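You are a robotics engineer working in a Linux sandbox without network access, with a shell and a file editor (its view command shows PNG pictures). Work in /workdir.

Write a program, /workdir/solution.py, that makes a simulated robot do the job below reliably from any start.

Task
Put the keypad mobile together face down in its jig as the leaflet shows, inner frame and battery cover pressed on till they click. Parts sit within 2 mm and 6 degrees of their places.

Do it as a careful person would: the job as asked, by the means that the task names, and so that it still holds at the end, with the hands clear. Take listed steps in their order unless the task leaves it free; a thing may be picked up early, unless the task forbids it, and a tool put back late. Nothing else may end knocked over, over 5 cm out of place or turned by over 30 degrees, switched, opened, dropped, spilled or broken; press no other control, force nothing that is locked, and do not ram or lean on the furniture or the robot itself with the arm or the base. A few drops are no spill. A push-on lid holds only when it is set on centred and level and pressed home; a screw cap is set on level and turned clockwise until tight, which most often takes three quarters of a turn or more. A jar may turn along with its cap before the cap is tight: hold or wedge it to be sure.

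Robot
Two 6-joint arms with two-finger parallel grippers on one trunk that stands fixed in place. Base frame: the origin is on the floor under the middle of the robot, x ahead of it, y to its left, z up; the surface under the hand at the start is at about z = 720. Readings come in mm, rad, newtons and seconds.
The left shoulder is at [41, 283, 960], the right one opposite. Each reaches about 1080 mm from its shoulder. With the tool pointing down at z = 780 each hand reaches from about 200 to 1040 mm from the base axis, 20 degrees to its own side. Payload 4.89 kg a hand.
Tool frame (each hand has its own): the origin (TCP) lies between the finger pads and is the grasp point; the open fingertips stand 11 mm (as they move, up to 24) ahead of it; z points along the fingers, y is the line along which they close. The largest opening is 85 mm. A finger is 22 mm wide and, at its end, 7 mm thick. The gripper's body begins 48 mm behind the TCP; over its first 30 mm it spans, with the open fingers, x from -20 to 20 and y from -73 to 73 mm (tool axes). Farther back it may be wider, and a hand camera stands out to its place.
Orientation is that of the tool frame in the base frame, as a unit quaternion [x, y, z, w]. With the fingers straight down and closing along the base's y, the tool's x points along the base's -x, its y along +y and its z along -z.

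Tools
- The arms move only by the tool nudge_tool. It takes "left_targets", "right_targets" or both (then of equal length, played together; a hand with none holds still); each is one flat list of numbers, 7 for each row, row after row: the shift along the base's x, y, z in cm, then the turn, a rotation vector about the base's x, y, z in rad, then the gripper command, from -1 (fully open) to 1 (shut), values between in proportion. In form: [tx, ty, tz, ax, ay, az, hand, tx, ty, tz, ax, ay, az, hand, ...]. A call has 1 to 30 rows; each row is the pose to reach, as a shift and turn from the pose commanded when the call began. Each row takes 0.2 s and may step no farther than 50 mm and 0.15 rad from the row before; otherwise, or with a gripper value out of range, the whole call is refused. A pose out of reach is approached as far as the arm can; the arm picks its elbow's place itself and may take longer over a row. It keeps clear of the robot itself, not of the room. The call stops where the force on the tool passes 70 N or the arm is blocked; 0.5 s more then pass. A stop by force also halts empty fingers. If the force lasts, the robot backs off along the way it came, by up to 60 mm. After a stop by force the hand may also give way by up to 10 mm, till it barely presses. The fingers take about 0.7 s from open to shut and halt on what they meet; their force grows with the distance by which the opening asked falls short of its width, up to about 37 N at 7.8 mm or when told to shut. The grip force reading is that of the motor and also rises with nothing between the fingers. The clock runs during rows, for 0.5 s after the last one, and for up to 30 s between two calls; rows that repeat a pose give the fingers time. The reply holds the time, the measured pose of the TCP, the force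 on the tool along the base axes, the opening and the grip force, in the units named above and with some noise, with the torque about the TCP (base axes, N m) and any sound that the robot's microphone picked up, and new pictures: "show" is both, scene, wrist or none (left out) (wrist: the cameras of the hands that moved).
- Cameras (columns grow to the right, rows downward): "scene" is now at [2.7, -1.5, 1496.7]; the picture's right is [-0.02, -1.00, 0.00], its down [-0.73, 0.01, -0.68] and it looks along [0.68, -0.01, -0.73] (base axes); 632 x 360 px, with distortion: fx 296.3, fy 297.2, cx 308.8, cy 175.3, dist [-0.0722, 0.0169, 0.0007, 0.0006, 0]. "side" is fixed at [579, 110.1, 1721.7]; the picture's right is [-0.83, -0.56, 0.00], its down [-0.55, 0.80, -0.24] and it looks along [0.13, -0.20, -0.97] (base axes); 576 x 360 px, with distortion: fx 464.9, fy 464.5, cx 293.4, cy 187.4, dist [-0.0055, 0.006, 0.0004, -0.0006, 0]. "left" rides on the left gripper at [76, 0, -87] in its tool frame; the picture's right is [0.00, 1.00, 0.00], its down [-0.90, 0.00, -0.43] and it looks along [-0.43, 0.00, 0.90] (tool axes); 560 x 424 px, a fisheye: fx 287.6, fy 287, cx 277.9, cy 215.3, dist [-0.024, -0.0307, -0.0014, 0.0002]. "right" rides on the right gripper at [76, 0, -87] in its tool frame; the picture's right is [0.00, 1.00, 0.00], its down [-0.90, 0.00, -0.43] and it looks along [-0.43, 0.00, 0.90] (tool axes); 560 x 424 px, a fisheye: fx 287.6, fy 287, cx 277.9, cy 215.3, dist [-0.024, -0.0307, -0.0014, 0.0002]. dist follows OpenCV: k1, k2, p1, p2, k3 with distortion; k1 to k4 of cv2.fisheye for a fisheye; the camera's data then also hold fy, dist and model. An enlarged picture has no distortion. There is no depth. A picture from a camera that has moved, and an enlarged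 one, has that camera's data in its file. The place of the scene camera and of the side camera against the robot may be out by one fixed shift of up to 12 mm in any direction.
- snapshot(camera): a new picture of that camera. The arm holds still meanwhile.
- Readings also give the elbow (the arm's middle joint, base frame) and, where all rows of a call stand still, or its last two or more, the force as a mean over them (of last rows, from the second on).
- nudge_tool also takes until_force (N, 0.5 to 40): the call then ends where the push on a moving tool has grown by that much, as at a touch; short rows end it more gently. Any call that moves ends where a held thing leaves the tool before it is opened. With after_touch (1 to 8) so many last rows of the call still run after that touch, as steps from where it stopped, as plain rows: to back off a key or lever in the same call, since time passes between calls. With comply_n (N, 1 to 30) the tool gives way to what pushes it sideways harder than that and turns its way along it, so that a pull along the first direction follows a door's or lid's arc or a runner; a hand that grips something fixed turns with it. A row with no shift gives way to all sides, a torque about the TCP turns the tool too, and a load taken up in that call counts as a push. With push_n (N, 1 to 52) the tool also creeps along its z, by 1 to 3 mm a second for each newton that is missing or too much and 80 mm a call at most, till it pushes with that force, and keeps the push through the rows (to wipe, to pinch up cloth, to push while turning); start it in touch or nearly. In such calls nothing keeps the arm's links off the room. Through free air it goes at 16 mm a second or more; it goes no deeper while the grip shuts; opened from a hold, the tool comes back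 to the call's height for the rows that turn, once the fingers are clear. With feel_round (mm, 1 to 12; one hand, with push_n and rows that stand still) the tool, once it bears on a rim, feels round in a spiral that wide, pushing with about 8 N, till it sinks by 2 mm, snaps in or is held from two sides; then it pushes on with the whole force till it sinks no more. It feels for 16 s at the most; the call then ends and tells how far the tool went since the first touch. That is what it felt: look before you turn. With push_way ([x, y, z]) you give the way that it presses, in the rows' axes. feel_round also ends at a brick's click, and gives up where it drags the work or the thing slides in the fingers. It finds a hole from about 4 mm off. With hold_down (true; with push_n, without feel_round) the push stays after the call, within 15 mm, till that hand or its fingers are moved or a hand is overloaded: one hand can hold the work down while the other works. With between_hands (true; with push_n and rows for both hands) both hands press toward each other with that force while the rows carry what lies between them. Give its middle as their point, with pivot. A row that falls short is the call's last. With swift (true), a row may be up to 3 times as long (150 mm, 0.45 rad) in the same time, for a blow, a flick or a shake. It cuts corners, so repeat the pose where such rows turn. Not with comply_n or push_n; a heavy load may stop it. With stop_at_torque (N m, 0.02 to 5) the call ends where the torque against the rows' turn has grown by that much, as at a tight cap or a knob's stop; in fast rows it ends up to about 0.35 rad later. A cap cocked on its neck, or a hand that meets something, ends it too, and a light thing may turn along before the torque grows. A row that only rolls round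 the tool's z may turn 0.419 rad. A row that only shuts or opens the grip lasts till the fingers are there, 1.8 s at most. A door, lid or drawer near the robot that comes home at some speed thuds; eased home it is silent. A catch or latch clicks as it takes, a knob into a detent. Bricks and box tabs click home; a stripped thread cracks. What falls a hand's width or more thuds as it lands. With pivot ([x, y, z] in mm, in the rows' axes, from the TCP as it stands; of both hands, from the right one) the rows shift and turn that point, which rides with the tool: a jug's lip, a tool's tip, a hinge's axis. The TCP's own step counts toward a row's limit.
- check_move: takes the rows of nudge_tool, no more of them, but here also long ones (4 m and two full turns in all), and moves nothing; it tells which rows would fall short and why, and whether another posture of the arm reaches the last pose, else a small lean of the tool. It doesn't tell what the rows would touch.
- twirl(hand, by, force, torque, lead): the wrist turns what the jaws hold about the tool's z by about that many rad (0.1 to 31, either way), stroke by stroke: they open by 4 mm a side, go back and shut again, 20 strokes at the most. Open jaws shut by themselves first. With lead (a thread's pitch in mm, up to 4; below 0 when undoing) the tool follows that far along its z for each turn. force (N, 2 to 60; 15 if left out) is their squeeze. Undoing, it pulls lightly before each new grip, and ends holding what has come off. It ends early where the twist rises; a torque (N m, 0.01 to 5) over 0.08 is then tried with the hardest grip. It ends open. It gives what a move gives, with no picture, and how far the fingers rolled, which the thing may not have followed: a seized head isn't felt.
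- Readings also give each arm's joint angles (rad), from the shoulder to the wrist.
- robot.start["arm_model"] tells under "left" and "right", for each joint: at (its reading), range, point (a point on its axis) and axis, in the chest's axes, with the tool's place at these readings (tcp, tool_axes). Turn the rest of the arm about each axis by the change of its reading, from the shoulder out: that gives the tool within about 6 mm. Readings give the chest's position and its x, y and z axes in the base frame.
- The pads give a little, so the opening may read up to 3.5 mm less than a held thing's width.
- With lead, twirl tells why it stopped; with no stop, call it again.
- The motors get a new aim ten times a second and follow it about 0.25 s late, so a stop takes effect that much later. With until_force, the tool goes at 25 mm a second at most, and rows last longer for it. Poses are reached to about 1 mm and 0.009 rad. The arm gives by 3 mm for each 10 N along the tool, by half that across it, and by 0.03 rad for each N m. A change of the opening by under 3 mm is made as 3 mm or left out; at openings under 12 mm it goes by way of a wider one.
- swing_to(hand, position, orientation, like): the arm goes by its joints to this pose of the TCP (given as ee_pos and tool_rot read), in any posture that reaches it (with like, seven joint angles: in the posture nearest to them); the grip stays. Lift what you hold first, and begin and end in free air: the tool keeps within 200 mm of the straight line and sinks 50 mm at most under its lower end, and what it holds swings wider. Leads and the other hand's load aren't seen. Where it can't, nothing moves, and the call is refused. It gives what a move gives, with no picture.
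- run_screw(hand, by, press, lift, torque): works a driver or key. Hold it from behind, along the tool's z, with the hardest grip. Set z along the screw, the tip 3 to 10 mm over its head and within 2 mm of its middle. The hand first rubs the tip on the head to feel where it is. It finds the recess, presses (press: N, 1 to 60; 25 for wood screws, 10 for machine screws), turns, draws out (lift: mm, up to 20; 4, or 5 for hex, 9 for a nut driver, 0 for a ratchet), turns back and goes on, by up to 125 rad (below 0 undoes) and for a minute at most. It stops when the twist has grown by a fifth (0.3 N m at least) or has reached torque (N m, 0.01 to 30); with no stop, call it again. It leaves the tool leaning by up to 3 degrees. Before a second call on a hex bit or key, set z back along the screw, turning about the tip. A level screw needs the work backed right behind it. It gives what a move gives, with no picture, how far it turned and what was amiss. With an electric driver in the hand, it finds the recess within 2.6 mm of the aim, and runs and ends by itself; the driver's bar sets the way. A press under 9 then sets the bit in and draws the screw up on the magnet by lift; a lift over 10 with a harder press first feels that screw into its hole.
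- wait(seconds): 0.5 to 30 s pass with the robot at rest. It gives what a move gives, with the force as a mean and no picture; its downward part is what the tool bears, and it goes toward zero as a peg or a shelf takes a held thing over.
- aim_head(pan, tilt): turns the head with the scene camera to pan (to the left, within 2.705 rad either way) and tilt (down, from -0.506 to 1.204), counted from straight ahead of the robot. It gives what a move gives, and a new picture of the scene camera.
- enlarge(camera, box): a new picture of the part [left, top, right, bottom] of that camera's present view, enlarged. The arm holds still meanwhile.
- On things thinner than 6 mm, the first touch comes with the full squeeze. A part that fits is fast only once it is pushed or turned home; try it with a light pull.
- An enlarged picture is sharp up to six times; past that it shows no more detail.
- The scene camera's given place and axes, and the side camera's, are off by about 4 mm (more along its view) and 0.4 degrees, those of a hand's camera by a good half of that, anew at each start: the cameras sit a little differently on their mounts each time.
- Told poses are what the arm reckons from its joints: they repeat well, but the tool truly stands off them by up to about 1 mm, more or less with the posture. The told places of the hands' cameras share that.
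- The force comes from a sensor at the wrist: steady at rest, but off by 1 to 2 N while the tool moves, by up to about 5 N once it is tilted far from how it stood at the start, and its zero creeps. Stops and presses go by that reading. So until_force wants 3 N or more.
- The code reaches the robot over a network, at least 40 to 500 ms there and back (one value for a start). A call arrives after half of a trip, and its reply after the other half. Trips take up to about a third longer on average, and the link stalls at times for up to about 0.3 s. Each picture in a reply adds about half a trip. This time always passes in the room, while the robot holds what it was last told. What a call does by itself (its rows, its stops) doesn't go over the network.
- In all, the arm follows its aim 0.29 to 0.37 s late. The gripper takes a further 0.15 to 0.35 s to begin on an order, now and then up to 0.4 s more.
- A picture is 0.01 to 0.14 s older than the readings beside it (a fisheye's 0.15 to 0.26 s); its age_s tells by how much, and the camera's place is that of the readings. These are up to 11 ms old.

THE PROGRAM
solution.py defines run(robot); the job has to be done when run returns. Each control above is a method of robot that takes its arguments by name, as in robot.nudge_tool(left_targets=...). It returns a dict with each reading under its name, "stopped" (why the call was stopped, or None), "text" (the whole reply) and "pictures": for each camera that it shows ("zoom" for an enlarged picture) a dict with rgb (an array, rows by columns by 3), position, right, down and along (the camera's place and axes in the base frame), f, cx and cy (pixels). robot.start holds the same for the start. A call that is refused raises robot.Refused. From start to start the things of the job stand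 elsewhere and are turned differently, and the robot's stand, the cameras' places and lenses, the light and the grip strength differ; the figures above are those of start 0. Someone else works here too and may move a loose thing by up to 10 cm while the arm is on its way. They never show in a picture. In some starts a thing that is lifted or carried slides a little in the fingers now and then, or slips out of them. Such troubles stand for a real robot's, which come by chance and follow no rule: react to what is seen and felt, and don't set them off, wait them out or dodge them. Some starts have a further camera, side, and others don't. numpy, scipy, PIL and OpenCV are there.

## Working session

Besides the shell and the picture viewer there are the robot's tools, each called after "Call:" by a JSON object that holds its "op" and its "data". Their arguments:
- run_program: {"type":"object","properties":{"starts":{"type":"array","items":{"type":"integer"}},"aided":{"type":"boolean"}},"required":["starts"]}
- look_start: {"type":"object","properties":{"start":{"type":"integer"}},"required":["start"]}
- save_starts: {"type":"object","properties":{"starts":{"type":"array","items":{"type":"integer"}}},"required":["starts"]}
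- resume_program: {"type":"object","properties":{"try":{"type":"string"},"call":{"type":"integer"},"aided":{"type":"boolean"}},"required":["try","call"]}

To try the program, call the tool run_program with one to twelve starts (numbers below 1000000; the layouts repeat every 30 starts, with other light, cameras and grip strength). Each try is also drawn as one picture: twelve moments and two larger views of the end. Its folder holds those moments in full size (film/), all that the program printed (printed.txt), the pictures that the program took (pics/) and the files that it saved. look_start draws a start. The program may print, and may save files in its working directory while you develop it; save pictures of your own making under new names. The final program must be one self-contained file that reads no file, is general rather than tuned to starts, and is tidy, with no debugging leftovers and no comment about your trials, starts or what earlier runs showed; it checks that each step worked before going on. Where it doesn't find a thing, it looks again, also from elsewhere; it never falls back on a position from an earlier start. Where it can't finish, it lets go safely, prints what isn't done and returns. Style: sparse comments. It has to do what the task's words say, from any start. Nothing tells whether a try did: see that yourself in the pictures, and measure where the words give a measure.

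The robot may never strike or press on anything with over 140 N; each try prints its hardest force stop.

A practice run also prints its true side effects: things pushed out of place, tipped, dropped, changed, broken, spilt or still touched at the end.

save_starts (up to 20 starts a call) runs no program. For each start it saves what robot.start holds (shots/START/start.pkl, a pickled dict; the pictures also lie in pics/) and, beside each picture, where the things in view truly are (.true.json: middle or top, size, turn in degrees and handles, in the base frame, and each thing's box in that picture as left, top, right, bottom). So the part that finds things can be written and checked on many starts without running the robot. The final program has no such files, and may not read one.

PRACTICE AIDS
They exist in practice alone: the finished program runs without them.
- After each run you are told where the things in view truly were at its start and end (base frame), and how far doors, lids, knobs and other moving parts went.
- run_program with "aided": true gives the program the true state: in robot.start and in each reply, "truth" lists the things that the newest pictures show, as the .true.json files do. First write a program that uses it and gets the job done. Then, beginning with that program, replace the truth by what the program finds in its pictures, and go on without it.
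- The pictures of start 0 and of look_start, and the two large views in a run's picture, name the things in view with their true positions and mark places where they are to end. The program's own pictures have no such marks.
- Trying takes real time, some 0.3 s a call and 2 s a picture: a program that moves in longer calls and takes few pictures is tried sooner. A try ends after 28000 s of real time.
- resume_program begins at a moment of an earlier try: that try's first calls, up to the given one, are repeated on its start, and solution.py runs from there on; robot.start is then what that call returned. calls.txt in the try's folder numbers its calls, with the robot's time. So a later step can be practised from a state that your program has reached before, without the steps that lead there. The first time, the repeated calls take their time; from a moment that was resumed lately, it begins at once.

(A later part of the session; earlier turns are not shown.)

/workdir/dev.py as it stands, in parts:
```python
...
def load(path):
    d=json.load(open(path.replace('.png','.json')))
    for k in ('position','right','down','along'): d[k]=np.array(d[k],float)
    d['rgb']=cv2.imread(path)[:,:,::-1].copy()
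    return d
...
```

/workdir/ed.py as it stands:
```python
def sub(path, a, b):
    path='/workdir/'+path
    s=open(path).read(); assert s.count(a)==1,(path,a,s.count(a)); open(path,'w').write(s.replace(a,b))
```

```bash
cd /workdir && cat devlog.py brief.py lastpics.py ed.py; cat tmp/r.py; echo ----; cat tmp/e3.py; python brief.py 042
```

```text
# ---- development hooks
import pickle as _pk, time as _tm, traceback as _tb
np.set_printoptions(precision=2, suppress=True, linewidth=200)
_LOG, _TXT, _ST = [], [], {}
def _f(a):
    if isinstance(a, (float, np.floating)): return '%.2f' % a
    if isinstance(a, Pose): return '%s y%.1f t%.1f' % (a.p, np.degrees(a.yaw), np.degrees(a.tilt))
    return str(a)
def note(*a):
    _TXT.append('[%d] ' % _ST.get('n', 0) + ' '.join(_f(x) for x in a))
def _pp(p): return (p.p, p.r.as_quat())
def _plain(v):
    d = dict(v.__dict__)
    for k in ('told', 'pose'): d[k] = _pp(d[k])
    d['covers'] = [(_pp(b.pose), b.low, b.high) for b in d['covers']]
    d['rgb'] = cv2.imencode('.jpg', d['rgb'], [cv2.IMWRITE_JPEG_QUALITY, 98, cv2.IMWRITE_JPEG_SAMPLING_FACTOR, cv2.IMWRITE_JPEG_SAMPLING_FACTOR_444])[1]
    return d
_SH = {p.name: p.shape for p in STEPS}; _SH['jig'] = JIG
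_PT = {p.name: p for p in STEPS}
_spot = spot
def spot(shape, view, near, *a, **k):
    pose, match = _spot(shape, view, near, *a, **k)
    name = [n for n, s in _SH.items() if s is shape][0]
    who = [f.name for f in _tb.extract_stack()[:-1] if f.name != '<listcomp>'][-1]
    if who != 'calibrate':
        note('  spot#%d' % len(_LOG), who, name, pose, 'd', pose.p - near.p, 'm', match)
    _LOG.append(dict(name=name, who=who, view=_plain(view), near=_pp(near), args=a, pose=_pp(pose), match=match))
    return pose, match
_chart = Bench.chart
def _chart2(self, views):
    t = _tm.time(); _chart(self, views)
    _ST.setdefault('charts', []).append(([_plain(v) for v in views], _pp(self.jig)))
    note('chart %.0fs' % (_tm.time() - t), 'missing', [p.name for p in STEPS if p not in self.loose and p not in self.fitted], 'jig', self.jig)
Bench.chart = _chart2
class _Robot:
    def __init__(s, r): s.r = r; s.start = r.start; s.Refused = r.Refused
    def __getattr__(s, name):
        f = getattr(s.r, name)
        def call(**k):
            _ST['n'] = _ST.get('n', 0) + 1
            res = f(**k)
            if res.get('stopped') and 'as much as was asked' not in res['stopped']: note('  STOP', res['stopped'][:200])
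            for l in res['text'].split('\n'):
                if 'heard' in l: note('  SOUND', l[:200])
            if res.get('truth'): _ST['truth'] = res['truth']
            return res
        return call
def _enc(o):
    if isinstance(o, Pose): return ('POSE', o.p, o.r.as_quat())
    if isinstance(o, Part): return ('PART', o.name)
    if isinstance(o, dict): return {_enc(k): _enc(v) for k, v in o.items()}
    if isinstance(o, list): return [_enc(v) for v in o]
    return o
def _dec(o):
    if isinstance(o, tuple) and o and isinstance(o[0], str) and o[0] == 'POSE': return Pose(o[1], Rot.from_quat(o[2]))
    if isinstance(o, tuple) and o and isinstance(o[0], str) and o[0] == 'PART': return _PT[o[1]]
    if isinstance(o, dict): return {_dec(k): _dec(v) for k, v in o.items()}
    if isinstance(o, list): return [_dec(v) for v in o]
    return o
import zlib as _zl
def _snap(self, part):
    _ST.setdefault('states', {})[_ST.get('n', 0)] = _zl.compress(_pk.dumps(dict(step=STEPS.index(part), bench=_enc(self.bench.__dict__), working=self.working and self.working.side,
        arms=[_enc({k: (dict(v, rgb=np.zeros_like(v['rgb'])) if k == 'lens' else v) for k, v in a.__dict__.items() if k != 'robot'}) for a in self.arms])), 1)
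_fit_part = Job.fit_part
def _fit_part2(self, part):
    _snap(self, part)
    note('==', part.name)
    return _fit_part(self, part)
Job.fit_part = _fit_part2
_find = Job.find
def _find2(self, part):
    if part in self.bench.last_seen or part not in self.bench.loose:
        _snap(self, part)
        note('-- find', part.name)
    return _find(self, part)
Job.find = _find2
RESUME = None
def _restore(robot, state):
    state = _pk.loads(_zl.decompress(state))
    job = Job.__new__(Job); job.bench = Bench(); job.bench.__dict__.update(_dec(state['bench'])); job.arms = []
    job.asides = cycle([70, -70, 0]); job.failed = Counter()
    for d in state['arms']:
        a = Arm.__new__(Arm); a.grasp = None; a.__dict__.update(_dec(d)); a.robot = robot; job.arms.append(a)
    job.working = {a.side: a for a in job.arms}.get(state['working'])
    return job
def _resumed(robot):
    import glob
    state = _pk.load(open(sorted(glob.glob('/workdir/runs/%s*/log.pkl' % RESUME[0]), key=len)[0], 'rb'))['states'][RESUME[1]]
    _ST['n'] = RESUME[1]
    job = _restore(robot, state)
    if 'experiment' in globals(): return experiment(job)
    job.prepare = lambda: None
    job.bench.last_seen = {p: v for p, v in job.bench.last_seen.items() if p not in job.bench.loose}
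    globals()['Job'] = lambda robot: job
    if len(RESUME) > 2: del STEPS[RESUME[2]:]
    _run(robot)
_run = run
def run(robot):
    t = _tm.time()
    try:
        (_resumed if RESUME else _run)(_Robot(robot))
    except Exception:
        print(_tb.format_exc()[-1500:])
    finally:
        open('notes.txt', 'w').write('\n'.join(_TXT) + '\n')
        _pk.dump(dict(log=_LOG, charts=_ST.get('charts'), states=_ST.get('states')), open('log.pkl', 'wb'))
        print('real %.0fs cpu %.0fs' % (_tm.time() - t, _tm.process_time()))
import sys,glob,re
for d in sorted(glob.glob(f'/workdir/runs/{sys.argv[1]}_start*'),key=lambda s:int(s.split('start')[-1])):
    print('#####',d)
    L=open(d+'/notes.txt').read().split('\n')
    cur=''; S=[]
    for l in L:
        if '== ' in l: cur=l
        m=re.search(r' m ([\d.]+)$',l)
        if 'sits' in l:
            v=re.search(r'\[\s*(-?[\d.]+)\s+(-?[\d.]+)\s+(-?[\d.]+)\s*\] y(-?[\d.]+).*high (-?[\d.]+)',l)
            if v: S.append('%.1f/%.1f'%((float(v[1])**2+float(v[2])**2)**.5,float(v[5])))
        show=any(k in l for k in ('TROUBLE','STOP','examined','chart ','-- find')) or (m and float(m[1])<0.62 and 'search' not in l) or ('SOUND' in l and 'snap' not in l)
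        if 'plan' in l and float(l.split()[2])>36: show=True
        if 'pressed' in l and l.endswith(' 0'): show=True
        if 'slid' in l and 'TROUBLE' not in l:
            v=re.search(r'\[\s*(-?[\d.]+)\s+(-?[\d.]+)\s+(-?[\d.]+)\s*\] y',l)
            if v and max(abs(float(v[i])) for i in (1,2,3))>1.1: show=True
        if show:
            if cur: print(cur); cur=''
            print('  ',l[:140])
    print('sits',' '.join(S))
import sys,glob
from PIL import Image
fs=sorted(glob.glob(f'/workdir/runs/{sys.argv[1]}*/pics/*zoom.png'))[-int(sys.argv[2]):]
ims=[Image.open(f).resize((480,480)) for f in fs]
c=3; r=(len(ims)+c-1)//c
o=Image.new('RGB',(480*c,480*r))
for k,i in enumerate(ims): o.paste(i,(480*(k%c),480*(k//c)))
o.save('/workdir/tmp/a.png')
def sub(path, a, b):
    path='/workdir/'+path
    s=open(path).read(); assert s.count(a)==1,(path,a,s.count(a)); open(path,'w').write(s.replace(a,b))
RESUME=('032_start1',208,6)
----
RESUME=('032_start7',172)
PART='keypad'
OFFS=[(-1.8,0),(1.8,0),(-2.5,1.6),(-1.4,-1.6),(2.5,-1.8),(0,2.2)]
def experiment(job):
    bench=job.bench
    part=_PT[PART]; seat0=bench.seat(part)
    sight=job.sight
    for off in OFFS:
        job.sight=lambda *a: (lambda r: (r[0].moved(r[0].r.apply([*off,0])),r[1]))(sight(*a))
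        for _ in range(8):
            grasp=None
            try:
                job.find(part)
                grasp,seat=job.plan(part)
                if not job.aim_at(grasp): continue
                held=job.pick(grasp)
                if not seat: job.set_down(grasp); continue
                job.place(grasp,held,seat)
                break
            except Trouble as t:
                print('   trouble',t); note('TROUBLE',t); job.failed[grasp and grasp.kind]+=1; job.recover(t)
        job.sight=sight
        n=len(_TXT)
        try: job.check(part)
        except Trouble as t: print('   trouble',t)
        print(off,*[l.split(PART)[1] for l in _TXT[n:] if 'sits' in l],sep=' |')
        pose=job.examine(part,seat0)
        if pose: bench.record(part,pose)
##### /workdir/runs/042_start12
   [39] chart 441s missing [] jig [889.9   19.59 720.  ] y-90.2 t0.0
[47] == front shell
   [58]   spot#9 in_hand front shell [ 809.24 -252.03  720.  ] y153.4 t0.1 d [ 0.17 -0.41  0.  ] m 0.60
   [98] TROUBLE the front shell does not sit in its place
   [98] -- find front shell
   [109] examined front shell [889.83  19.61 736.45] y-90.0 t0.4 0.85
   [118]   STOP stopped in row 3 (left hand): the held thing left the tool; the commanded pose is now the measured one
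[157] == earpiece
   [161]   spot#35 aim_at earpiece [877.08 210.11 720.  ] y-10.9 t0.0 d [0.08 0.11 0.  ] m 0.29
   [161] TROUBLE the earpiece is not where it was
   [161] -- find earpiece
   [172] examined earpiece [807.38 231.33 719.74] y-17.1 t0.8 1.00
[306] == main board
   [306] plan 50.59 left True q 2 lean 46.00 shift 15.00 skew 4.00
   [321]   spot#68 sight jig [889.94  19.2  720.05] y-90.1 t0.0 d [ 0.04 -0.39  0.05] m 0.57
[375] == camera
   [375] -- find camera
   [387] examined camera [ 860.57 -157.52  720.  ] y-25.6 t2.8 0.80
[441] == vibration motor
   [441] plan 41.74 right False q 0 lean -14.00 shift -3.75 skew 0.00
sits 0.4/-2.0 0.5/-2.1 0.3/-2.1 0.6/-2.0 0.2/-2.1 0.4/-1.9 0.5/0.2 0.3/0.2 0.2/-0.0 1.1/1.0 1.2/-2.0 0.5/0.8 0.3/-0.4 0.2/-0.1 0.4/-0.2 0.3/-0.1 1.1/-0.1 0.6/1.1
##### /workdir/runs/042_start13
   [39] chart 448s missing [] jig [890.26  19.82 720.  ] y-90.2 t0.0
[47] == front shell
   [64] slid [-1.92  0.1   0.85] y0.2 t0.1
[168] == keypad
   [168] plan 43.60 right False q 0 lean -18.00 shift 0.00 skew 0.00
[215] == main board
   [215] plan 94.06 left True q 2 lean 46.00 shift 0.00 skew 20.00
[250] == inner frame
   [266] slid [ 0.14  0.12 -2.28] y-0.1 t1.6
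[348] == vibration motor
   [358]   STOP stopped in row 3 (right hand): the held thing left the tool; the commanded pose is now the measured one
   [360] TROUBLE the fingers missed the vibration motor
   [448] TROUBLE the vibration motor does not sit in its place
   [448] -- find vibration motor
   [459] examined vibration motor [892.55  23.18 749.5 ] y-90.3 t12.8 0.94
[534] == ringer
   [534] plan 41.27 right False q 0 lean -12.00 shift 7.50 skew 0.00
[579] == battery
   [598] TROUBLE the battery is held up over its seat
   [621]   spot#105 sight jig [889.89  19.43 719.97] y-89.9 t0.0 d [-0.37 -0.4  -0.03] m 0.58
sits 0.1/-1.9 0.5/0.2 0.4/0.2 0.2/-0.1 0.6/0.2 0.5/-0.6 0.2/0.6 1.8/1.8 0.8/-0.2 0.5/2.0 1.1/1.9 1.2/1.8 0.6/0.2 0.6/-0.0 0.3/-0.2 0.3/-0.0 0.9/1.3
##### /workdir/runs/042_start14
   [39] chart 446s missing [] jig [740.07 119.49 720.  ] y-90.2 t0.0
[142] == display
   [151] TROUBLE the fingers missed the display
   [151] plan 42.00 left False q 3 lean 0.00 shift 0.00 skew 0.00
   [153]   spot#27 aim_at display [895.56 254.68 720.  ] y1.2 t0.0 d [  4.65 -11.48  -0.  ] m 0.03
   [153] TROUBLE the display is not where it was
   [153] -- find display
   [164] examined display [863.06 330.47 720.5 ] y97.8 t0.2 0.93
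sits 0.6/0.2 0.3/0.1 0.2/0.3 0.5/-0.3 0.3/-0.1 0.5/-0.0 0.8/0.9 0.3/-0.5 0.5/-0.1 0.2/-0.2 0.4/-0.1 0.3/0.1 0.6/1.1
##### /workdir/runs/042_start15
   [39] chart 434s missing [] jig [839.84 -30.09 720.  ] y-90.1 t0.0
[132] == display
   [142]   spot#27 in_hand display [931.86 162.33 720.13] y4.6 t0.1 d [0.54 0.06 0.  ] m 0.61
[257] == camera
   [270]   STOP stopped in row 9 (right hand): the held thing left the tool; the commanded pose is now the measured one
   [270] TROUBLE the camera slipped out of the fingers
   [273] -- find camera
   [284] examined camera [838.8    3.99 749.92] y-76.5 t1.2 0.81
   [298]   STOP stopped in row 5 (right hand): the held thing left the tool; the commanded pose is now the measured one
   [298] TROUBLE the camera slipped out of the fingers
   [301] -- find camera
   [312]   spot#63 locate camera [836.28  14.03 718.88] y-0.4 t8.7 d [-10.79 -15.52  -1.43] m 0.49
   [312]   spot#64 locate camera [849.33  32.83 720.77] y-0.3 t2.3 d [2.27 3.28 0.46] m 0.45
   [312]   spot#65 locate camera [839.55  23.75 743.4 ] y-0.1 t10.0 d [-0.36 -0.02  0.87] m 0.40
   [312]   spot#66 locate camera [834.4   23.93 742.47] y0.2 t10.3 d [-5.51  0.17 -0.06] m 0.54
   [312] examined camera [835.05  23.64 743.18] y0.1 t10.4 0.44
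   [320]   spot#67 locate camera [838.91 -26.42 748.4 ] y-90.3 t1.7 d [ 0.05  4.11 -0.17] m 0.39
   [320]   spot#68 locate camera [838.93 -29.85 749.  ] y-88.9 t4.2 d [0.07 0.67 0.43] m 0.39
   [320]   spot#69 locate camera [839.33 -27.71 745.43] y-91.0 t2.8 d [-0.31  0.12  0.55] m 0.36
   [320]   spot#70 locate camera [839.26 -26.42 745.19] y-49.8 t2.9 d [-0.37  1.42  0.31] m 0.45
   [320] examined camera [839.03 -27.01 746.31] y-49.6 t5.4 0.43
   [335] chart 31s missing ['camera'] jig [839.84 -30.09 720.  ] y-90.1 t0.0
   [345]   spot#74 locate camera [813.03 -83.87 728.82] y-90.5 t3.9 d [0.65 0.47 1.49] m 0.46
   [345]   spot#75 locate camera [813.09 -84.44 727.55] y-90.0 t3.4 d [ 0.71 -0.1   0.23] m 0.40
   [345]   spot#76 locate camera [813.03 -83.89 728.71] y-90.3 t3.9 d [0.17 0.54 1.4 ] m 0.46
   [345]   spot#77 locate camera [813.96 -84.75 727.44] y-89.8 t3.6 d [ 1.09 -0.32  0.13] m 0.43
   [345] examined camera [813.07 -84.29 726.61] y-89.8 t11.4 0.44
   [353]   spot#78 locate camera [815.41 -87.02 720.01] y0.0 t5.2 d [ 2.62 -1.67  0.07] m 0.36
   [353]   spot#79 locate camera [813.81 -86.02 719.62] y-0.6 t4.8 d [ 1.02 -0.68 -0.32] m 0.40
   [353]   spot#80 locate camera [815.19 -86.6  721.64] y-0.2 t7.0 d [ 0.97  0.1  -0.01] m 0.35
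   [353]   spot#81 locate camera [815.48 -86.48 721.35] y-1.5 t5.3 d [ 1.26  0.22 -0.31] m 0.43
   [353] examined camera [815.19 -86.57 721.56] y-1.2 t5.4 0.37
   [368] chart 30s missing ['camera'] jig [839.84 -30.09 720.  ] y-90.1 t0.0
   [382] chart 31s missing [] jig [839.84 -30.09 720.  ] y-90.1 t0.0
   [393]   spot#83 locate camera [877.14 329.33 720.12] y-1.3 t6.1 d [16.8   9.71  0.36] m 0.56
   [393]   spot#84 locate camera [860.76 318.57 719.9 ] y0.2 t1.7 d [ 0.42 -1.06  0.13] m 0.41
   [393]   spot#85 locate camera [870.66 329.22 706.5 ] y-24.2 t6.4 d [-0.53  4.58 -0.42] m 0.43
   [393]   spot#86 locate camera [866.98 322.6  707.19] y-0.4 t4.7 d [-4.21 -2.05  0.26] m 0.46
   [393] examined camera [860.41 320.   718.28] y0.3 t10.5 0.40
   [393] TROUBLE the camera is not to be seen
   [393] -- find camera
   [407] chart 27s missing ['camera'] jig [839.84 -30.09 720.  ] y-90.1 t0.0
   [417]   spot#90 locate camera [916.44 -79.59 720.49] y-2.7 t5.8 d [ 0.01 -0.21  0.14] m 0.27
   [417]   spot#91 locate camera [916.4  -78.34 720.51] y-0.1 t7.6 d [-0.03  1.04  0.16] m 0.35
   [417]   spot#92 locate camera [916.36 -79.   721.04] y-0.8 t5.8 d [-0.03 -0.51  0.13] m 0.27
   [417]   spot#93 locate camera [916.34 -78.47 720.91] y-0.0 t8.1 d [-0.05  0.02  0.  ] m 0.36
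   [417] examined camera [916.2  -79.27 721.97] y-2.8 t8.1 0.34
   [425]   spot#94 locate camera [838.42 -23.33 750.64] y-102.7 t2.2 d [0.54 6.58 1.13] m 0.42
   [425]   spot#95 locate camera [838.61 -29.48 749.39] y-90.1 t5.6 d [ 0.73  0.43 -0.11] m 0.47
   [425]   spot#96 locate camera [839.91 -26.4  743.1 ] y-68.6 t3.4 d [-0.02 -0.08  0.86] m 0.39
   [425]   spot#97 locate camera [840.42 -26.76 742.41] y-90.0 t5.0 d [ 0.5  -0.44  0.17] m 0.44
< truncated lines 278-718 >
....39] m 0.49
   [916] examined ringer [788.16  82.75 735.64] y-88.6 t17.6 0.42
   [930] chart 17s missing ['ringer'] jig [790.16  20.5  720.  ] y-89.9 t0.0
   [944] chart 17s missing ['ringer'] jig [790.16  20.5  720.  ] y-89.9 t0.0
   [944] TROUBLE the ringer is not to be seen
   [944] -- find ringer
   [958] chart 17s missing ['ringer'] jig [790.16  20.5  720.  ] y-89.9 t0.0
   [969]   spot#192 locate ringer [794.81  75.47 719.57] y-90.4 t11.3 d [-4.06 -7.54 -0.35] m 0.47
   [969]   spot#193 locate ringer [789.84  87.73 720.4 ] y-88.4 t4.3 d [-9.04  4.72  0.49] m 0.45
   [969]   spot#194 locate ringer [789.09  82.69 735.24] y-88.8 t17.4 d [-1.35 -0.03 -1.1 ] m 0.54
   [969]   spot#195 locate ringer [787.56  82.39 734.36] y-89.1 t11.7 d [-2.89 -0.33 -1.98] m 0.50
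   [969] examined ringer [790.67  82.75 735.38] y-88.5 t17.4 0.41
   [977]   spot#196 locate ringer [784.39  80.94 752.13] y-86.0 t9.6 d [0.1  3.56 1.5 ] m 0.41
   [977]   spot#197 locate ringer [797.7   59.88 750.43] y-89.5 t0.8 d [ 13.4  -17.51  -0.21] m 0.48
   [977]   spot#198 locate ringer [796.58  68.34 727.8 ] y-87.5 t5.7 d [0.78 0.37 0.09] m 0.49
   [977]   spot#199 locate ringer [796.75  67.37 730.18] y-89.4 t9.5 d [ 0.95 -0.6   2.48] m 0.36
   [977] examined ringer [796.02  67.98 727.49] y-89.4 t1.1 0.43
   [991] chart 18s missing ['ringer'] jig [790.16  20.5  720.  ] y-89.9 t0.0
   [1005] chart 19s missing ['ringer'] jig [790.16  20.5  720.  ] y-89.9 t0.0
   [1005] TROUBLE the ringer is not to be seen
   [1005] -- find ringer
   [1019] chart 19s missing ['ringer'] jig [790.16  20.5  720.  ] y-89.9 t0.0
   [1030]   spot#203 locate ringer [797.21  83.46 727.19] y-89.2 t7.4 d [-0.75  0.94  0.07] m 0.54
   [1030]   spot#204 locate ringer [792.74  74.53 723.77] y0.4 t5.1 d [-5.22 -7.98 -3.35] m 0.50
   [1030]   spot#205 locate ringer [795.8   77.41 714.07] y-89.8 t0.6 d [-0.61 -0.95 -0.55] m 0.52
   [1030]   spot#206 locate ringer [793.42  77.14 714.66] y-179.0 t4.5 d [-2.99 -1.23  0.04] m 0.45
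   [1030] examined ringer [797.79  83.22 727.22] y-89.0 t3.8 0.41
   [1038]   spot#207 locate ringer [794.5   74.9  719.27] y-90.4 t10.7 d [ 4.34 -8.   -0.71] m 0.48
   [1038]   spot#208 locate ringer [798.74  88.06 720.08] y-91.1 t4.5 d [8.58 5.16 0.1 ] m 0.49
   [1038]   spot#209 locate ringer [792.79  81.48 736.28] y-89.9 t8.5 d [-0.88  0.51 -0.45] m 0.39
   [1038]   spot#210 locate ringer [796.88  80.58 736.22] y-92.5 t13.8 d [ 3.21 -0.39 -0.52] m 0.49
   [1038] examined ringer [794.23  82.46 735.57] y-89.7 t17.1 0.42
   [1052] chart 17s missing ['ringer'] jig [790.16  20.5  720.  ] y-89.9 t0.0
   [1066] chart 18s missing ['ringer'] jig [790.16  20.5  720.  ] y-89.9 t0.0
   [1066] TROUBLE the ringer is not to be seen
   [1066] -- find ringer
   [1080] chart 18s missing ['ringer'] jig [790.16  20.5  720.  ] y-89.9 t0.0
   [1091]   spot#214 locate ringer [789.03  43.68 748.78] y-89.4 t4.6 d [ -8.88 -17.75  -0.8 ] m 0.60
   [1091]   spot#215 locate ringer [788.74  40.57 749.79] y-89.5 t3.4 d [ -9.17 -20.86   0.21] m 0.61
   [1091]   spot#216 locate ringer [789.08  43.34 748.21] y-89.8 t4.0 d [-0.18  1.44  2.4 ] m 0.60
   [1091]   spot#217 locate ringer [788.85  41.84 745.67] y-89.5 t8.4 d [-0.41 -0.06 -0.15] m 0.51
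   [1091] examined ringer [789.77  41.54 745.29] y-89.7 t0.6 0.55
   [1099]   spot#218 locate ringer [795.61  75.06 719.14] y-89.1 t10.7 d [ 5.4  -7.62 -0.94] m 0.46
   [1099]   spot#219 locate ringer [791.33  87.83 720.7 ] y-88.8 t3.9 d [1.12 5.15 0.61] m 0.46
   [1099]   spot#220 locate ringer [790.65  82.16 734.45] y-89.3 t16.8 d [-0.18 -0.53 -2.19] m 0.52
   [1099]   spot#221 locate ringer [791.49  82.52 734.53] y-89.5 t11.6 d [ 0.67 -0.17 -2.1 ] m 0.49
   [1099] examined ringer [791.16  82.75 735.74] y-88.4 t17.2 0.43
   [1113] chart 17s missing ['ringer'] jig [790.16  20.5  720.  ] y-89.9 t0.0
   [1127] chart 17s missing ['ringer'] jig [790.16  20.5  720.  ] y-89.9 t0.0
   [1127] TROUBLE the ringer is not to be seen
   [1127] -- find ringer
   [1141] chart 17s missing ['ringer'] jig [790.16  20.5  720.  ] y-89.9 t0.0
   [1152]   spot#225 locate ringer [794.99  75.08 719.38] y-90.1 t10.4 d [ 5.   -7.72 -0.55] m 0.47
   [1152]   spot#226 locate ringer [791.34  87.91 720.6 ] y-88.3 t4.4 d [1.35 5.11 0.67] m 0.46
   [1152]   spot#227 locate ringer [792.36  82.15 734.52] y-90.9 t16.5 d [ 1.88 -0.52 -2.15] m 0.55
   [1152]   spot#228 locate ringer [788.37  82.57 734.49] y-89.2 t11.6 d [-2.1  -0.1  -2.18] m 0.53
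   [1152] examined ringer [789.78  82.73 735.78] y-88.5 t17.0 0.44
   [1160]   spot#229 locate ringer [788.97  43.98 748.74] y-89.4 t5.0 d [ -8.78 -17.64  -0.14] m 0.60
   [1160]   spot#230 locate ringer [788.58  40.58 749.53] y-89.6 t3.1 d [ -9.17 -21.04   0.66] m 0.59
   [1160]   spot#231 locate ringer [789.01  43.57 748.07] y-89.8 t4.3 d [-0.28  1.46  2.63] m 0.61
   [1160]   spot#232 locate ringer [788.73  41.91 745.05] y-89.6 t7.2 d [-0.56 -0.21 -0.39] m 0.48
   [1160] examined ringer [789.8   41.61 744.9 ] y-89.7 t0.4 0.59
   [1174] chart 17s missing ['ringer'] jig [790.16  20.5  720.  ] y-89.9 t0.0
   [1188] chart 17s missing ['ringer'] jig [790.16  20.5  720.  ] y-89.9 t0.0
   [1188] TROUBLE the ringer is not to be seen
   [1188] -- find ringer
   [1202] chart 17s missing ['ringer'] jig [790.16  20.5  720.  ] y-89.9 t0.0
   [1213]   spot#236 locate ringer [797.37  83.7  727.84] y-89.4 t8.2 d [-0.47  1.15  0.5 ] m 0.59
   [1213]   spot#237 locate ringer [792.72  74.43 724.  ] y-179.5 t4.7 d [-5.12 -8.12 -3.35] m 0.49
   [1213]   spot#238 locate ringer [795.92  77.72 714.64] y-89.9 t0.5 d [-0.64 -0.72 -0.07] m 0.53
   [1213]   spot#239 locate ringer [793.28  76.58 716.84] y-178.6 t5.9 d [-3.29 -1.86  2.12] m 0.44
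   [1213] examined ringer [796.54  82.87 727.77] y-88.1 t4.3 0.41
   [1221]   spot#240 locate ringer [795.16  75.4  719.51] y-88.6 t11.0 d [ 5.01 -7.63 -0.41] m 0.49
   [1221]   spot#241 locate ringer [791.47  88.32 719.99] y-89.1 t3.5 d [1.31 5.29 0.08] m 0.47
   [1221]   spot#242 locate ringer [791.08  82.24 734.25] y-89.4 t16.7 d [ 0.44 -0.64 -2.38] m 0.53
   [1221]   spot#243 locate ringer [791.37  82.75 734.46] y-89.5 t11.7 d [ 0.73 -0.13 -2.18] m 0.53
   [1221] examined ringer [791.11  82.76 735.39] y-89.7 t17.0 0.47
   [1235] chart 17s missing ['ringer'] jig [790.16  20.5  720.  ] y-89.9 t0.0
   [1249] chart 17s missing ['ringer'] jig [790.16  20.5  720.  ] y-89.9 t0.0
   [1249] TROUBLE the ringer is not to be seen
   [1249] -- find ringer
   [1263] chart 16s missing ['ringer'] jig [790.16  20.5  720.  ] y-89.9 t0.0
   [1274]   spot#248 locate ringer [793.65  73.17 727.49] y179.7 t4.7 d [ 4.94 -8.82  0.25] m 0.51
   [1274]   spot#249 locate ringer [793.16  75.05 716.04] y-89.9 t7.4 d [-0.43 -1.71  0.36] m 0.49
   [1274]   spot#250 locate ringer [794.88  77.74 717.61] y179.8 t8.2 d [1.29 0.98 1.92] m 0.49
   [1274] examined ringer [790.07  80.8  725.51] y-89.6 t6.3 0.53
   [1282]   spot#251 locate ringer [794.62  75.4  719.48] y-89.5 t11.3 d [ 4.58 -7.46 -0.6 ] m 0.48
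   [1282]   spot#252 locate ringer [791.71  83.02 720.15] y-89.7 t3.0 d [1.68 0.15 0.07] m 0.43
   [1282]   spot#253 locate ringer [790.15  81.28 732.21] y-88.2 t16.6 d [-1.13  0.95  1.37] m 0.56
   [1282]   spot#254 locate ringer [789.05  84.5  731.26] y-89.1 t17.8 d [-2.22  4.17  0.41] m 0.41
   [1282] examined ringer [788.28  82.81 735.64] y-88.4 t17.7 0.42
   [1296] chart 17s missing ['ringer'] jig [790.16  20.5  720.  ] y-89.9 t0.0
   [1310] chart 18s missing ['ringer'] jig [790.16  20.5  720.  ] y-89.9 t0.0
   [1310] TROUBLE the ringer is not to be seen
   [1310] -- find ringer
   [1324] chart 18s missing ['ringer'] jig [790.16  20.5  720.  ] y-89.9 t0.0
   [1335]   spot#258 locate ringer [792.58  80.06 729.91] y-88.1 t15.3 d [-5.25 -2.21  1.32] m 0.52
   [1335]   spot#259 locate ringer [792.46  72.87 727.95] y179.9 t3.6 d [-5.37 -9.4  -0.64] m 0.54
   [1335]   spot#260 locate ringer [794.58  75.92 721.05] y92.6 t12.1 d [ 1.02  0.8  -0.6 ] m 0.47
   [1335]   spot#261 locate ringer [792.85  75.23 722.43] y-179.5 t5.6 d [-0.7   0.11  0.78] m 0.57
   [1335] examined ringer [796.47  82.02 729.46] y-89.7 t8.3 0.48
   [1343]   spot#262 locate ringer [789.08  43.8  749.44] y-89.5 t5.0 d [ -9.18 -18.13   1.47] m 0.58
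   [1343]   spot#263 locate ringer [788.69  39.85 749.59] y-89.8 t3.0 d [ -9.57 -22.08   1.62] m 0.59
   [1343]   spot#264 locate ringer [790.03  41.02 745.07] y-90.1 t1.9 d [ 0.72 -0.03 -0.85] m 0.59
   [1343]   spot#265 locate ringer [789.85  42.21 743.93] y-89.5 t2.8 d [ 0.55  1.15 -1.99] m 0.58
   [1343] examined ringer [789.53  41.44 745.65] y-89.7 t0.3 0.51
   [1357] chart 18s missing ['ringer'] jig [790.16  20.5  720.  ] y-89.9 t0.0
   [1371] chart 16s missing ['ringer'] jig [790.16  20.5  720.  ] y-89.9 t0.0
   [1371] TROUBLE the ringer is not to be seen
   [1371] -- find ringer
   [1385] chart 17s missing ['ringer'] jig [790.16  20.5  720.  ] y-89.9 t0.0
   [1396]   spot#269 locate ringer [789.07  45.66 748.81] y-90.2 t3.0 d [ -9.   -16.35  -0.05] m 0.52
   [1396]   spot#270 locate ringer [788.81  40.5  749.61] y-89.5 t3.3 d [ -9.26 -21.5    0.75] m 0.60
   [1396]   spot#271 locate ringer [790.15  42.39 743.57] y-91.0 t7.1 d [ 0.4  -0.42  0.95] m 0.46
   [1396]   spot#272 locate ringer [790.08  42.17 743.51] y-89.5 t2.9 d [ 0.33 -0.64  0.88] m 0.58
   [1396] examined ringer [790.22  42.22 743.05] y-89.7 t0.6 0.51
   [1404]   spot#273 locate ringer [794.11  75.01 719.27] y-90.2 t10.6 d [ 3.89 -8.01 -0.72] m 0.49
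   [1404]   spot#274 locate ringer [791.53  82.85 720.06] y-89.9 t3.1 d [ 1.31 -0.18  0.07] m 0.44
   [1404]   spot#275 locate ringer [790.44  81.44 733.02] y-91.7 t16.2 d [-0.43  1.36  2.22] m 0.57
   [1404]   spot#276 locate ringer [796.9   83.02 732.83] y-89.4 t9.4 d [6.03 2.94 2.02] m 0.52
   [1404] examined ringer [794.03  82.12 735.53] y-89.8 t13.2 0.45
   [1418] chart 17s missing ['ringer'] jig [790.16  20.5  720.  ] y-89.9 t0.0
   [1432] chart 17s missing ['ringer'] jig [790.16  20.5  720.  ] y-89.9 t0.0
   [1432] TROUBLE the ringer is not to be seen
   [1432] -- find ringer
   [1446] chart 17s missing ['ringer'] jig [790.16  20.5  720.  ] y-89.9 t0.0
   [1457]   spot#280 locate ringer [795.18  74.67 718.94] y-90.0 t9.7 d [ 5.09 -8.26 -0.86] m 0.48
   [1457]   spot#281 locate ringer [791.46  82.92 719.94] y-90.0 t3.2 d [ 1.37 -0.02  0.13] m 0.45
   [1457]   spot#282 locate ringer [790.39  81.22 732.77] y-90.6 t15.4 d [-0.92  1.24  1.9 ] m 0.54
   [1457]   spot#283 locate ringer [788.9   84.46 730.91] y-89.2 t17.9 d [-2.41  4.48  0.04] m 0.42
   [1457] examined ringer [789.07  82.53 735.61] y-88.5 t16.5 0.42
   [1465]   spot#284 locate ringer [789.69  83.01 726.62] y-90.4 t6.9 d [0.63 0.64 0.85] m 0.54
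   [1465]   spot#285 locate ringer [794.59  75.1  722.4 ] y179.9 t6.9 d [ 5.54 -7.27 -3.37] m 0.54
   [1465]   spot#286 locate ringer [793.28  77.68 714.95] y-90.3 t0.9 d [-0.27 -0.29  0.43] m 0.53
   [1465]   spot#287 locate ringer [795.33  76.92 715.68] y-178.9 t5.0 d [ 1.78 -1.06  1.15] m 0.50
   [1465] examined ringer [795.76  77.53 713.17] y-179.7 t5.0 0.43
   [1479] chart 17s missing ['ringer'] jig [790.16  20.5  720.  ] y-89.9 t0.0
   [1493] chart 17s missing ['ringer'] jig [790.16  20.5  720.  ] y-89.9 t0.0
   [1493] TROUBLE the ringer is not to be seen
   [1493] -- find ringer
   [1507] chart 17s missing ['ringer'] jig [790.16  20.5  720.  ] y-89.9 t0.0
   [1518]   spot#291 locate ringer [797.73  83.49 727.64] y-90.3 t7.6 d [-0.16  0.88  0.43] m 0.53
   [1518]   spot#292 locate ringer [792.75  74.25 724.33] y0.1 t4.8 d [-5.13 -8.36 -2.88] m 0.45
   [1518]   spot#293 locate ringer [795.95  77.49 714.58] y-90.4 t1.0 d [-0.7  -0.83 -0.34] m 0.49
   [1518]   spot#294 locate ringer [793.23  76.67 716.32] y-178.4 t6.5 d [-3.41 -1.65  1.39] m 0.44
   [1518] examined ringer [797.67  83.36 727.35] y-89.8 t7.4 0.42
   [1526]   spot#295 locate ringer [793.54  74.92 719.18] y-90.5 t10.5 d [ 3.51 -8.15 -0.78] m 0.49
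   [1526]   spot#296 locate ringer [791.4   82.82 720.1 ] y-89.9 t3.1 d [ 1.37 -0.25  0.14] m 0.44
   [1526]   spot#297 locate ringer [789.83  81.28 732.75] y-90.8 t16.0 d [-0.7   1.25  1.92] m 0.51
   [1526]   spot#298 locate ringer [788.22  82.73 733.44] y-88.8 t10.3 d [-2.31  2.7   2.61] m 0.46
   [1526] examined ringer [787.93  82.59 735.65] y-88.6 t17.0 0.42
   [1540] chart 17s missing ['ringer'] jig [790.16  20.5  720.  ] y-89.9 t0.0
   [1554] chart 17s missing ['ringer'] jig [790.16  20.5  720.  ] y-89.9 t0.0
   [1554] TROUBLE the ringer is not to be seen
sits 0.4/0.5 0.8/0.3 0.1/0.5 0.8/0.2 0.8/0.2 0.4/0.3 0.5/1.2 0.5/-0.1 0.4/0.2 0.1/0.0
##### /workdir/runs/042_start31
   [39] chart 448s missing [] jig [789.92 -80.34 720.  ] y-90.0 t0.0
[259] == camera
   [259] -- find camera
   [270] examined camera [693.28 -97.43 720.72] y-22.4 t0.5 0.94
sits 0.3/0.7 0.6/0.2 0.5/0.2 0.3/0.2 0.8/0.4 0.5/0.0 0.4/1.3 0.5/-0.4 0.1/-0.0 0.5/0.0 0.2/0.0 0.2/0.2 0.6/1.4
##### /workdir/runs/042_start36
   [39] chart 469s missing [] jig [739.82  69.69 720.  ] y-90.1 t0.0
[76] == earpiece
   [76] -- find earpiece
   [87] examined earpiece [550.73 -67.8  720.31] y-40.1 t4.7 0.82
[114] == charging socket
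   [128]   STOP stopped in row 11 (right hand): the held thing left the tool; the commanded pose is now the measured one
   [128] TROUBLE the charging socket slipped out of the fingers
   [131] -- find charging socket
   [143] examined charging socket [655.42  78.3  720.38] y80.5 t5.0 0.88
[386] == ringer
   [398]   STOP stopped in row 8 (left hand): the held thing left the tool; the commanded pose is now the measured one
   [398] TROUBLE the ringer slipped out of the fingers
   [401] -- find ringer
   [412] examined ringer [655.01 -26.78 720.3 ] y48.1 t0.7 0.93
sits 0.5/0.4 0.6/0.1 0.5/0.2 0.5/0.1 0.5/0.4 0.2/0.1 0.4/1.3 0.1/-0.5 0.7/0.4 0.4/-0.2 0.1/0.0 0.3/0.0 1.0/1.3
##### /workdir/runs/042_start41
   [39] chart 448s missing [] jig [790.07 -79.7  720.  ] y-90.2 t0.0
[76] == earpiece
   [76] -- find earpiece
   [87] examined earpiece [747.75  30.7  720.07] y29.3 t1.5 1.00
[145] == display
   [157]   STOP stopped in row 4 (right hand): the held thing left the tool; the commanded pose is now the measured one
   [157] TROUBLE the display slipped out of the fingers
   [160] -- find display
   [172] examined display [776.42 107.1  724.58] y102.8 t7.3 0.96
   [172] plan 41.47 left False q 1 lean 0.00 shift 0.00 skew 0.00
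   [197]   spot#44 in_hand display [690.24 -80.81 719.95] y89.9 t0.3 d [ 0.05 -0.25  0.01] m 0.55
[320] == camera
   [320] plan 82.72 right True q 0 lean 12.00 shift -7.50 skew 0.00
   [326] TROUBLE the fingers are held up beside the camera
   [326] plan 74.70 right False q 2 lean -34.00 shift 7.50 skew 0.00
   [337] TROUBLE the fingers missed the camera
   [346] -- find camera
   [357] examined camera [741.9  -18.61 720.49] y-0.2 t1.3 0.96
sits 0.7/0.6 0.7/0.5 0.4/0.4 0.5/-0.1 0.5/-0.0 0.5/0.5 0.2/1.4 0.2/-0.2 0.4/0.4 0.4/0.2 0.5/0.1 0.4/0.0 0.2/1.6
```

```bash
cd /workdir && python - <<'E'
from ed import sub
sub('brief.py',"and 'search' not in l)","and 'search' not in l and 'locate' not in l)")
sub('brief.py',"            print('  ',l[:140])","            print('  ',l[:140]); nl+=1\n            if nl>30: print('   ...'); break")
sub('brief.py',"cur=''; S=[]","cur=''; S=[]; nl=0")
E
ls runs/042_start30 runs/042_start30/film | head -40; ls runs/042_start30/pics | wc -l; grep -n "ringer" runs/042_start30/notes.txt | head -12; grep -n "search" runs/042_start15/notes.txt | head -5; cat runs/042_start30/printed.txt | head
```

```text
runs/042_start30:
calls.txt
film
film.png
log.pkl
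notes.txt
pics
printed.txt
solution.py

runs/042_start30/film:
00_0s.png
01_75s.png
02_218s.png
03_433s.png
04_830s.png
05_1140s.png
06_1426s.png
07_1971s.png
08_2703s.png
09_3354s.png
10_3941s.png
11_4572s.png
762
6:[39]   charted ringer 0.77 [ 826.92 -126.15  720.  ] y-50.0 t0.0
237:[479] == ringer
239:[483]   spot#99 aim_at ringer [ 827.68 -125.85  720.15] y-46.9 t0.1 d [0.76 0.31 0.15] m 1.00
241:[491]   spot#100 in_hand ringer [ 828.01 -125.69  720.24] y-46.8 t0.1 d [-0.01  0.44  0.  ] m 1.00
243:[494] TROUBLE the ringer slipped out of the fingers
244:[497] -- find ringer
245:[501]   spot#101 search ringer [816.4   49.81 719.91] y0.3 t0.2 d [ 9.3  80.38 -0.09] m 0.48
246:[501]   spot#102 search ringer [763.19 -52.02 726.36] y-90.3 t0.3 d [-26.97 -72.52  -1.44] m 0.38
247:[501]   spot#103 search ringer [810.81  29.03 749.66] y-179.7 t1.0 d [20.64  8.53 -0.04] m 0.44
248:[509]   spot#104 locate ringer [794.39  64.2  719.48] y-89.6 t9.9 d [-22.    14.39  -0.43] m 0.59
249:[509]   spot#105 locate ringer [816.07  49.48 719.79] y0.2 t1.6 d [-0.33 -0.33 -0.12] m 0.37
250:[509]   spot#106 locate ringer [807.14  56.54 701.81] y-91.7 t12.8 d [ 0.36 -0.24 -0.3 ] m 0.31
139:[277]   spot#52 search camera [846.02   4.07 720.17] y-0.4 t0.1 d [  6.58 -10.41   0.17] m 0.61
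140:[277]   spot#53 search camera [843.96   3.87 728.37] y-135.9 t0.8 d [ 4.12 33.96  0.57] m 0.64
141:[277]   spot#54 search camera [838.46   3.3  750.47] y-84.7 t2.2 d [-1.38 33.39  0.77] m 0.85
153:[305]   spot#60 search camera [847.06  29.55 720.31] y0.9 t0.2 d [117.82  59.27   0.31] m 0.40
154:[305]   spot#61 search camera [853.77  27.66 728.12] y-90.0 t1.0 d [13.92 57.74  0.32] m 0.37
Trying again, as the front shell slipped out of the fingers.
Trying again, as the camera slipped out of the fingers.
Trying again, as the fingers missed the vibration motor.
Trying again, as the vibration motor is not where it was.
Trying again, as the fingers missed the vibration motor.
Trying again, as the ringer slipped out of the fingers.
Trying again, as the ringer is not to be seen.
Trying again, as the ringer is not to be seen.
Trying again, as the ringer is not to be seen.
Trying again, as the ringer is not to be seen.
```

```bash
cd /workdir && python - <<'E'
import glob
from PIL import Image
a=sorted(glob.glob('runs/042_start30/pics/*'))
b=sorted(glob.glob('runs/042_start15/pics/*'))
print([x.split('/')[-1] for x in a if x.endswith('png')][80:130])
print([x.split('/')[-1] for x in b if x.endswith('png')][50:75])
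E
sed -n 488,502p runs/042_start30/calls.txt | cut -c1-260
```

```text
['1207_zoom.png', '120_zoom.png', '1211_zoom.png', '1214_zoom.png', '1217_zoom.png', '1221_zoom.png', '1225_zoom.png', '1229_zoom.png', '1233_zoom.png', '1237_zoom.png', '1240_zoom.png', '1244_zoom.png', '1247_zoom.png', '1252_zoom.png', '1255_zoom.png', '1259_zoom.png', '1262_zoom.png', '1266_zoom.png', '1269_zoom.png', '1273_zoom.png', '1276_zoom.png', '1279_zoom.png', '1283_zoom.png', '1287_zoom.png', '1291_zoom.png', '1295_zoom.png', '1299_zoom.png', '1302_zoom.png', '1306_zoom.png', '1309_zoom.png', '1314_zoom.png', '1317_zoom.png', '1321_zoom.png', '1324_zoom.png', '1328_zoom.png', '1331_zoom.png', '1335_zoom.png', '1338_zoom.png', '1341_zoom.png', '1345_zoom.png', '1349_zoom.png', '1353_zoom.png', '1357_zoom.png', '1361_zoom.png', '1364_zoom.png', '1368_zoom.png', '1371_zoom.png', '1376_zoom.png', '1379_zoom.png', '137_zoom.png']
['1103_zoom.png', '1107_zoom.png', '1111_zoom.png', '1115_zoom.png', '1118_zoom.png', '1122_zoom.png', '1125_zoom.png', '1129_zoom.png', '1132_zoom.png', '1135_zoom.png', '1138_zoom.png', '113_zoom.png', '1142_zoom.png', '1146_zoom.png', '1150_zoom.png', '1155_zoom.png', '1158_zoom.png', '115_zoom.png', '1162_zoom.png', '1166_zoom.png', '1170_zoom.png', '1173_zoom.png', '1177_zoom.png', '1180_zoom.png', '1184_zoom.png']
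488 1151.6 s nudge_tool
489 1153.1 s nudge_tool
490 1155.1 s nudge_tool
491 1155.5 s enlarge
492 1158.0 s nudge_tool
493 1159.2 s nudge_tool
494 1162.5 s nudge_tool
495 1164.4 s nudge_tool
496 1166.5 s nudge_tool
497 1168.2 s nudge_tool
498 1169.6 s nudge_tool
499 1171.7 s nudge_tool
500 1173.2 s nudge_tool
501 1173.7 s enlarge
502 1183.8 s nudge_tool
```

```bash
cd /workdir && python - <<'E'
import pickle,cv2,numpy as np
def get(run,i):
    L=pickle.load(open(f'runs/{run}/log.pkl','rb'))['log']
    return cv2.imdecode(L[i]['view']['rgb'],1)
a=get('042_start30',101); b=get('042_start15',60)
print(a.shape,b.shape)
h=700
o=np.hstack([cv2.resize(x,(int(x.shape[1]*h/x.shape[0]),h)) for x in (a,b)])
cv2.imwrite('tmp/a.png',o[...,::-1])
E
```

```text
(560, 560, 3) (560, 560, 3)
```

View /workdir/tmp/a.png

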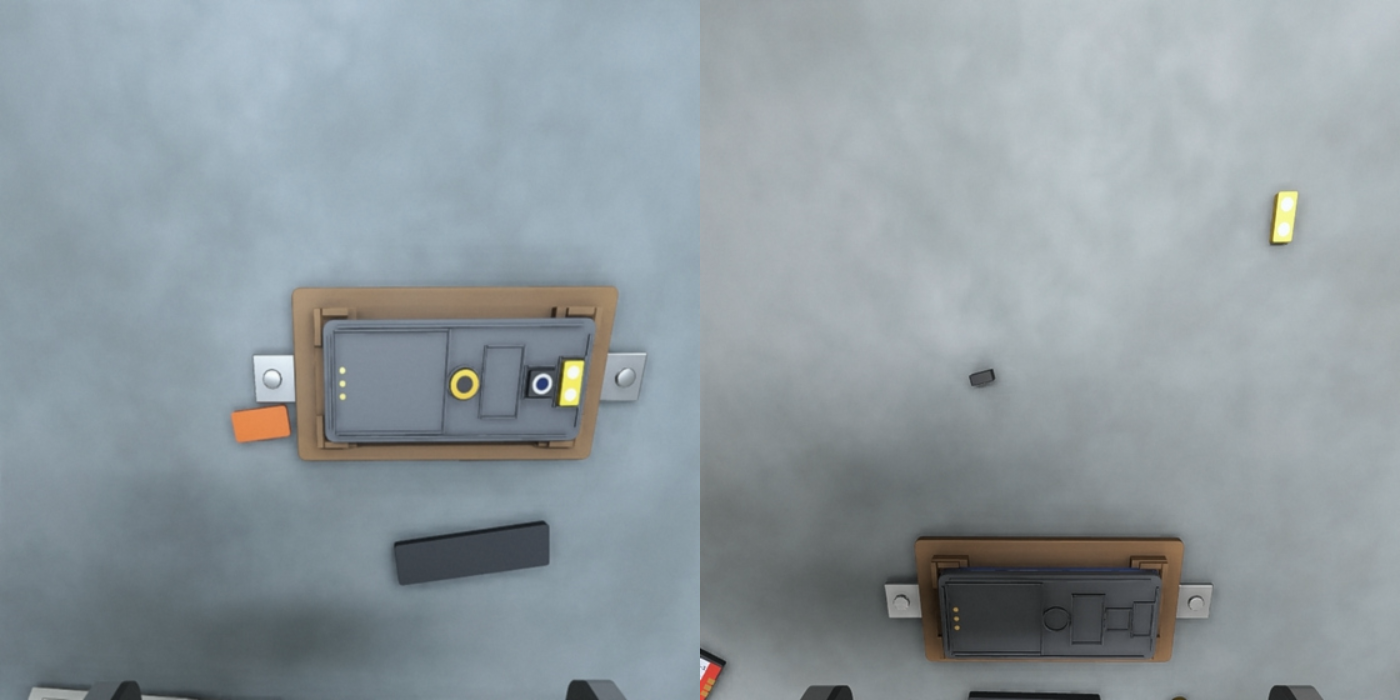

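```bash
cd /workdir && for s in 17 19 30 13; do echo "## $s"; grep -n -B4 -A3 "missed" runs/042_start$s/notes.txt | cut -d' ' -f1- | cut -c1-150 | grep -v "locate\|search" | head -24; done; grep -c "slipped" runs/0{32,42}_start*/printed.txt | tr '\n' ' '; cat runs/0{32,42}_start*/printed.txt | grep slipped | sort | uniq -c
```

```text
## 17
34-[78] plan 52.28 left False q 0 lean -26.00 shift -7.50 skew 0.00
35-[84]   spot#14 aim_at earpiece [961.84 301.4  719.92] y18.7 t0.0 d [ 0.84  0.4  -0.08] m 0.95
36-[89]   STOP stopped in row 1 (left hand): the held thing left the tool; the commanded pose is now the measured one
37-[90] gripped 9.70 h 0.77 floor 719.73
38:[91] TROUBLE the fingers missed the earpiece
39-[91] plan 49.88 left False q 2 lean 24.00 shift 7.50 skew 0.00
40-[96]   spot#15 aim_at earpiece [962.86 304.54 720.01] y12.3 t0.0 d [1.02 3.14 0.01] m 0.97
41-[102]   STOP stopped in row 1 (left hand): the held thing left the tool; the commanded pose is now the measured one
42-[103] gripped 9.20 h 1.18 floor 719.92
43:[104] TROUBLE the fingers missed the earpiece
44-[104] shove [967.26 305.5  720.  ] [-14.66  -3.2   -0.  ]
45-[112]   shoved [961.11 295.29 745.62] 719.71
46-[114] -- find earpiece
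## 19
178-[340] == torch lamp
179-[340] plan 2.07 left True q 0 lean 0.00 shift 0.00 skew 0.00
180-[345]   spot#71 aim_at torch lamp [804.91 -85.43 720.04] y-13.6 t0.0 d [-0.09  0.57  0.04] m 1.00
181-[350] gripped 13.20 h 3.52 floor 721.76
182:[351] TROUBLE the fingers missed the torch lamp
183-[351] plan 1.07 left True q 2 lean 0.00 shift 0.00 skew 0.00
184-[356]   spot#72 aim_at torch lamp [806.04 -80.39 720.03] y-13.1 t0.0 d [1.13 5.04 0.03] m 1.00
185-[356] plan 30.00 left False q 1 lean 0.00 shift 0.00 skew 0.00
## 30
174-[347] == vibration motor
175-[347] plan 12.28 right True q 0 lean -4.00 shift -7.50 skew 0.00
176-[351]   spot#73 aim_at vibration motor [936.77 -71.16 720.04] y0.0 t0.0 d [0.77 0.84 0.04] m 1.00
177-[355] gripped 4.10 h 1.17 floor 719.89
178:[356] TROUBLE the fingers missed the vibration motor
179-[356] plan 13.55 right True q 2 lean 6.00 shift 7.50 skew 0.00
180-[361]   spot#74 aim_at vibration motor [936.77 -71.16 720.  ] y0.0 t0.0 d [0. 0. 0.] m 0.00
181-[361] TROUBLE the vibration motor is not where it was
--
189-[373] plan 36.72 right True q 0 lean -12.00 shift -7.50 skew 0.00
190-[377]   spot#80 aim_at vibration motor [966.69 -75.99 720.05] y-0.0 t0.0 d [ 0.24 -0.34  0.05] m 1.00
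191-[381]   STOP stopped in row 2 (right hand): the held thing left the tool; the commanded pose is now the measured one
192-[382] gripped 4.80 h 3.41 floor 719.97
193:[383] TROUBLE the fingers missed the vibration motor
194-[383] shove [973.19 -75.99 720.  ] [-15.   0.  -0.]
195-[395]   shoved [902.09 -99.97 744.62] 720.01
196-[397] -- find vibration motor
## 13
162-[348] plan 24.55 right True q 0 lean -12.00 shift -3.75 skew 0.00
163-[353]   spot#61 aim_at vibration motor [1007.33 -264.5   720.03] y0.0 t0.0 d [-0.67  0.5   0.03] m 1.00
164-[358]   STOP stopped in row 3 (right hand): the held thing left the tool; the commanded pose is now the measured one
165-[359] gripped 5.70 h 3.69 floor 719.77
166:[360] TROUBLE the fingers missed the vibration motor
167-[360] plan 35.55 right True q 0 lean -12.00 shift -3.75 skew 0.00
168-[362]   spot#62 aim_at vibration motor [1009.8  -264.25  720.01] y0.0 t0.0 d [2.47 0.25 0.01] m 1.00
169-[370] gripped 12.80 h 1.21 floor 719.76
runs/032_start1/printed.txt:0 runs/032_start10/printed.txt:0 runs/032_start11/printed.txt:0 runs/032_start2/printed.txt:1 runs/032_start3/printed.txt:0 runs/032_start4/printed.txt:0 runs/032_start5/printed.txt:0 runs/032_start7/printed.txt:0 runs/032_start8/printed.txt:3 runs/032_start9/printed.txt:0 runs/042_start12/printed.txt:0 runs/042_start13/printed.txt:0 runs/042_start14/printed.txt:0 runs/042_start15/printed.txt:2 runs/042_start16/printed.txt:2 runs/042_start17/printed.txt:0 runs/042_start18/printed.txt:0 runs/042_start19/printed.txt:1 runs/042_start30/printed.txt:3 runs/042_start31/printed.txt:0 runs/042_start36/printed.txt:2 runs/042_start41/printed.txt:1       1 Trying again, as the battery slipped out of the fingers.
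      3 Trying again, as the camera slipped out of the fingers.
      1 Trying again, as the charging socket slipped out of the fingers.
      2 Trying again, as the display slipped out of the fingers.
      2 Trying again, as the earpiece slipped out of the fingers.
      1 Trying again, as the front shell slipped out of the fingers.
      1 Trying again, as the keypad slipped out of the fingers.
      1 Trying again, as the main board slipped out of the fingers.
      2 Trying again, as the ringer slipped out of the fingers.
      1 Trying again, as the torch lamp slipped out of the fingers.
```

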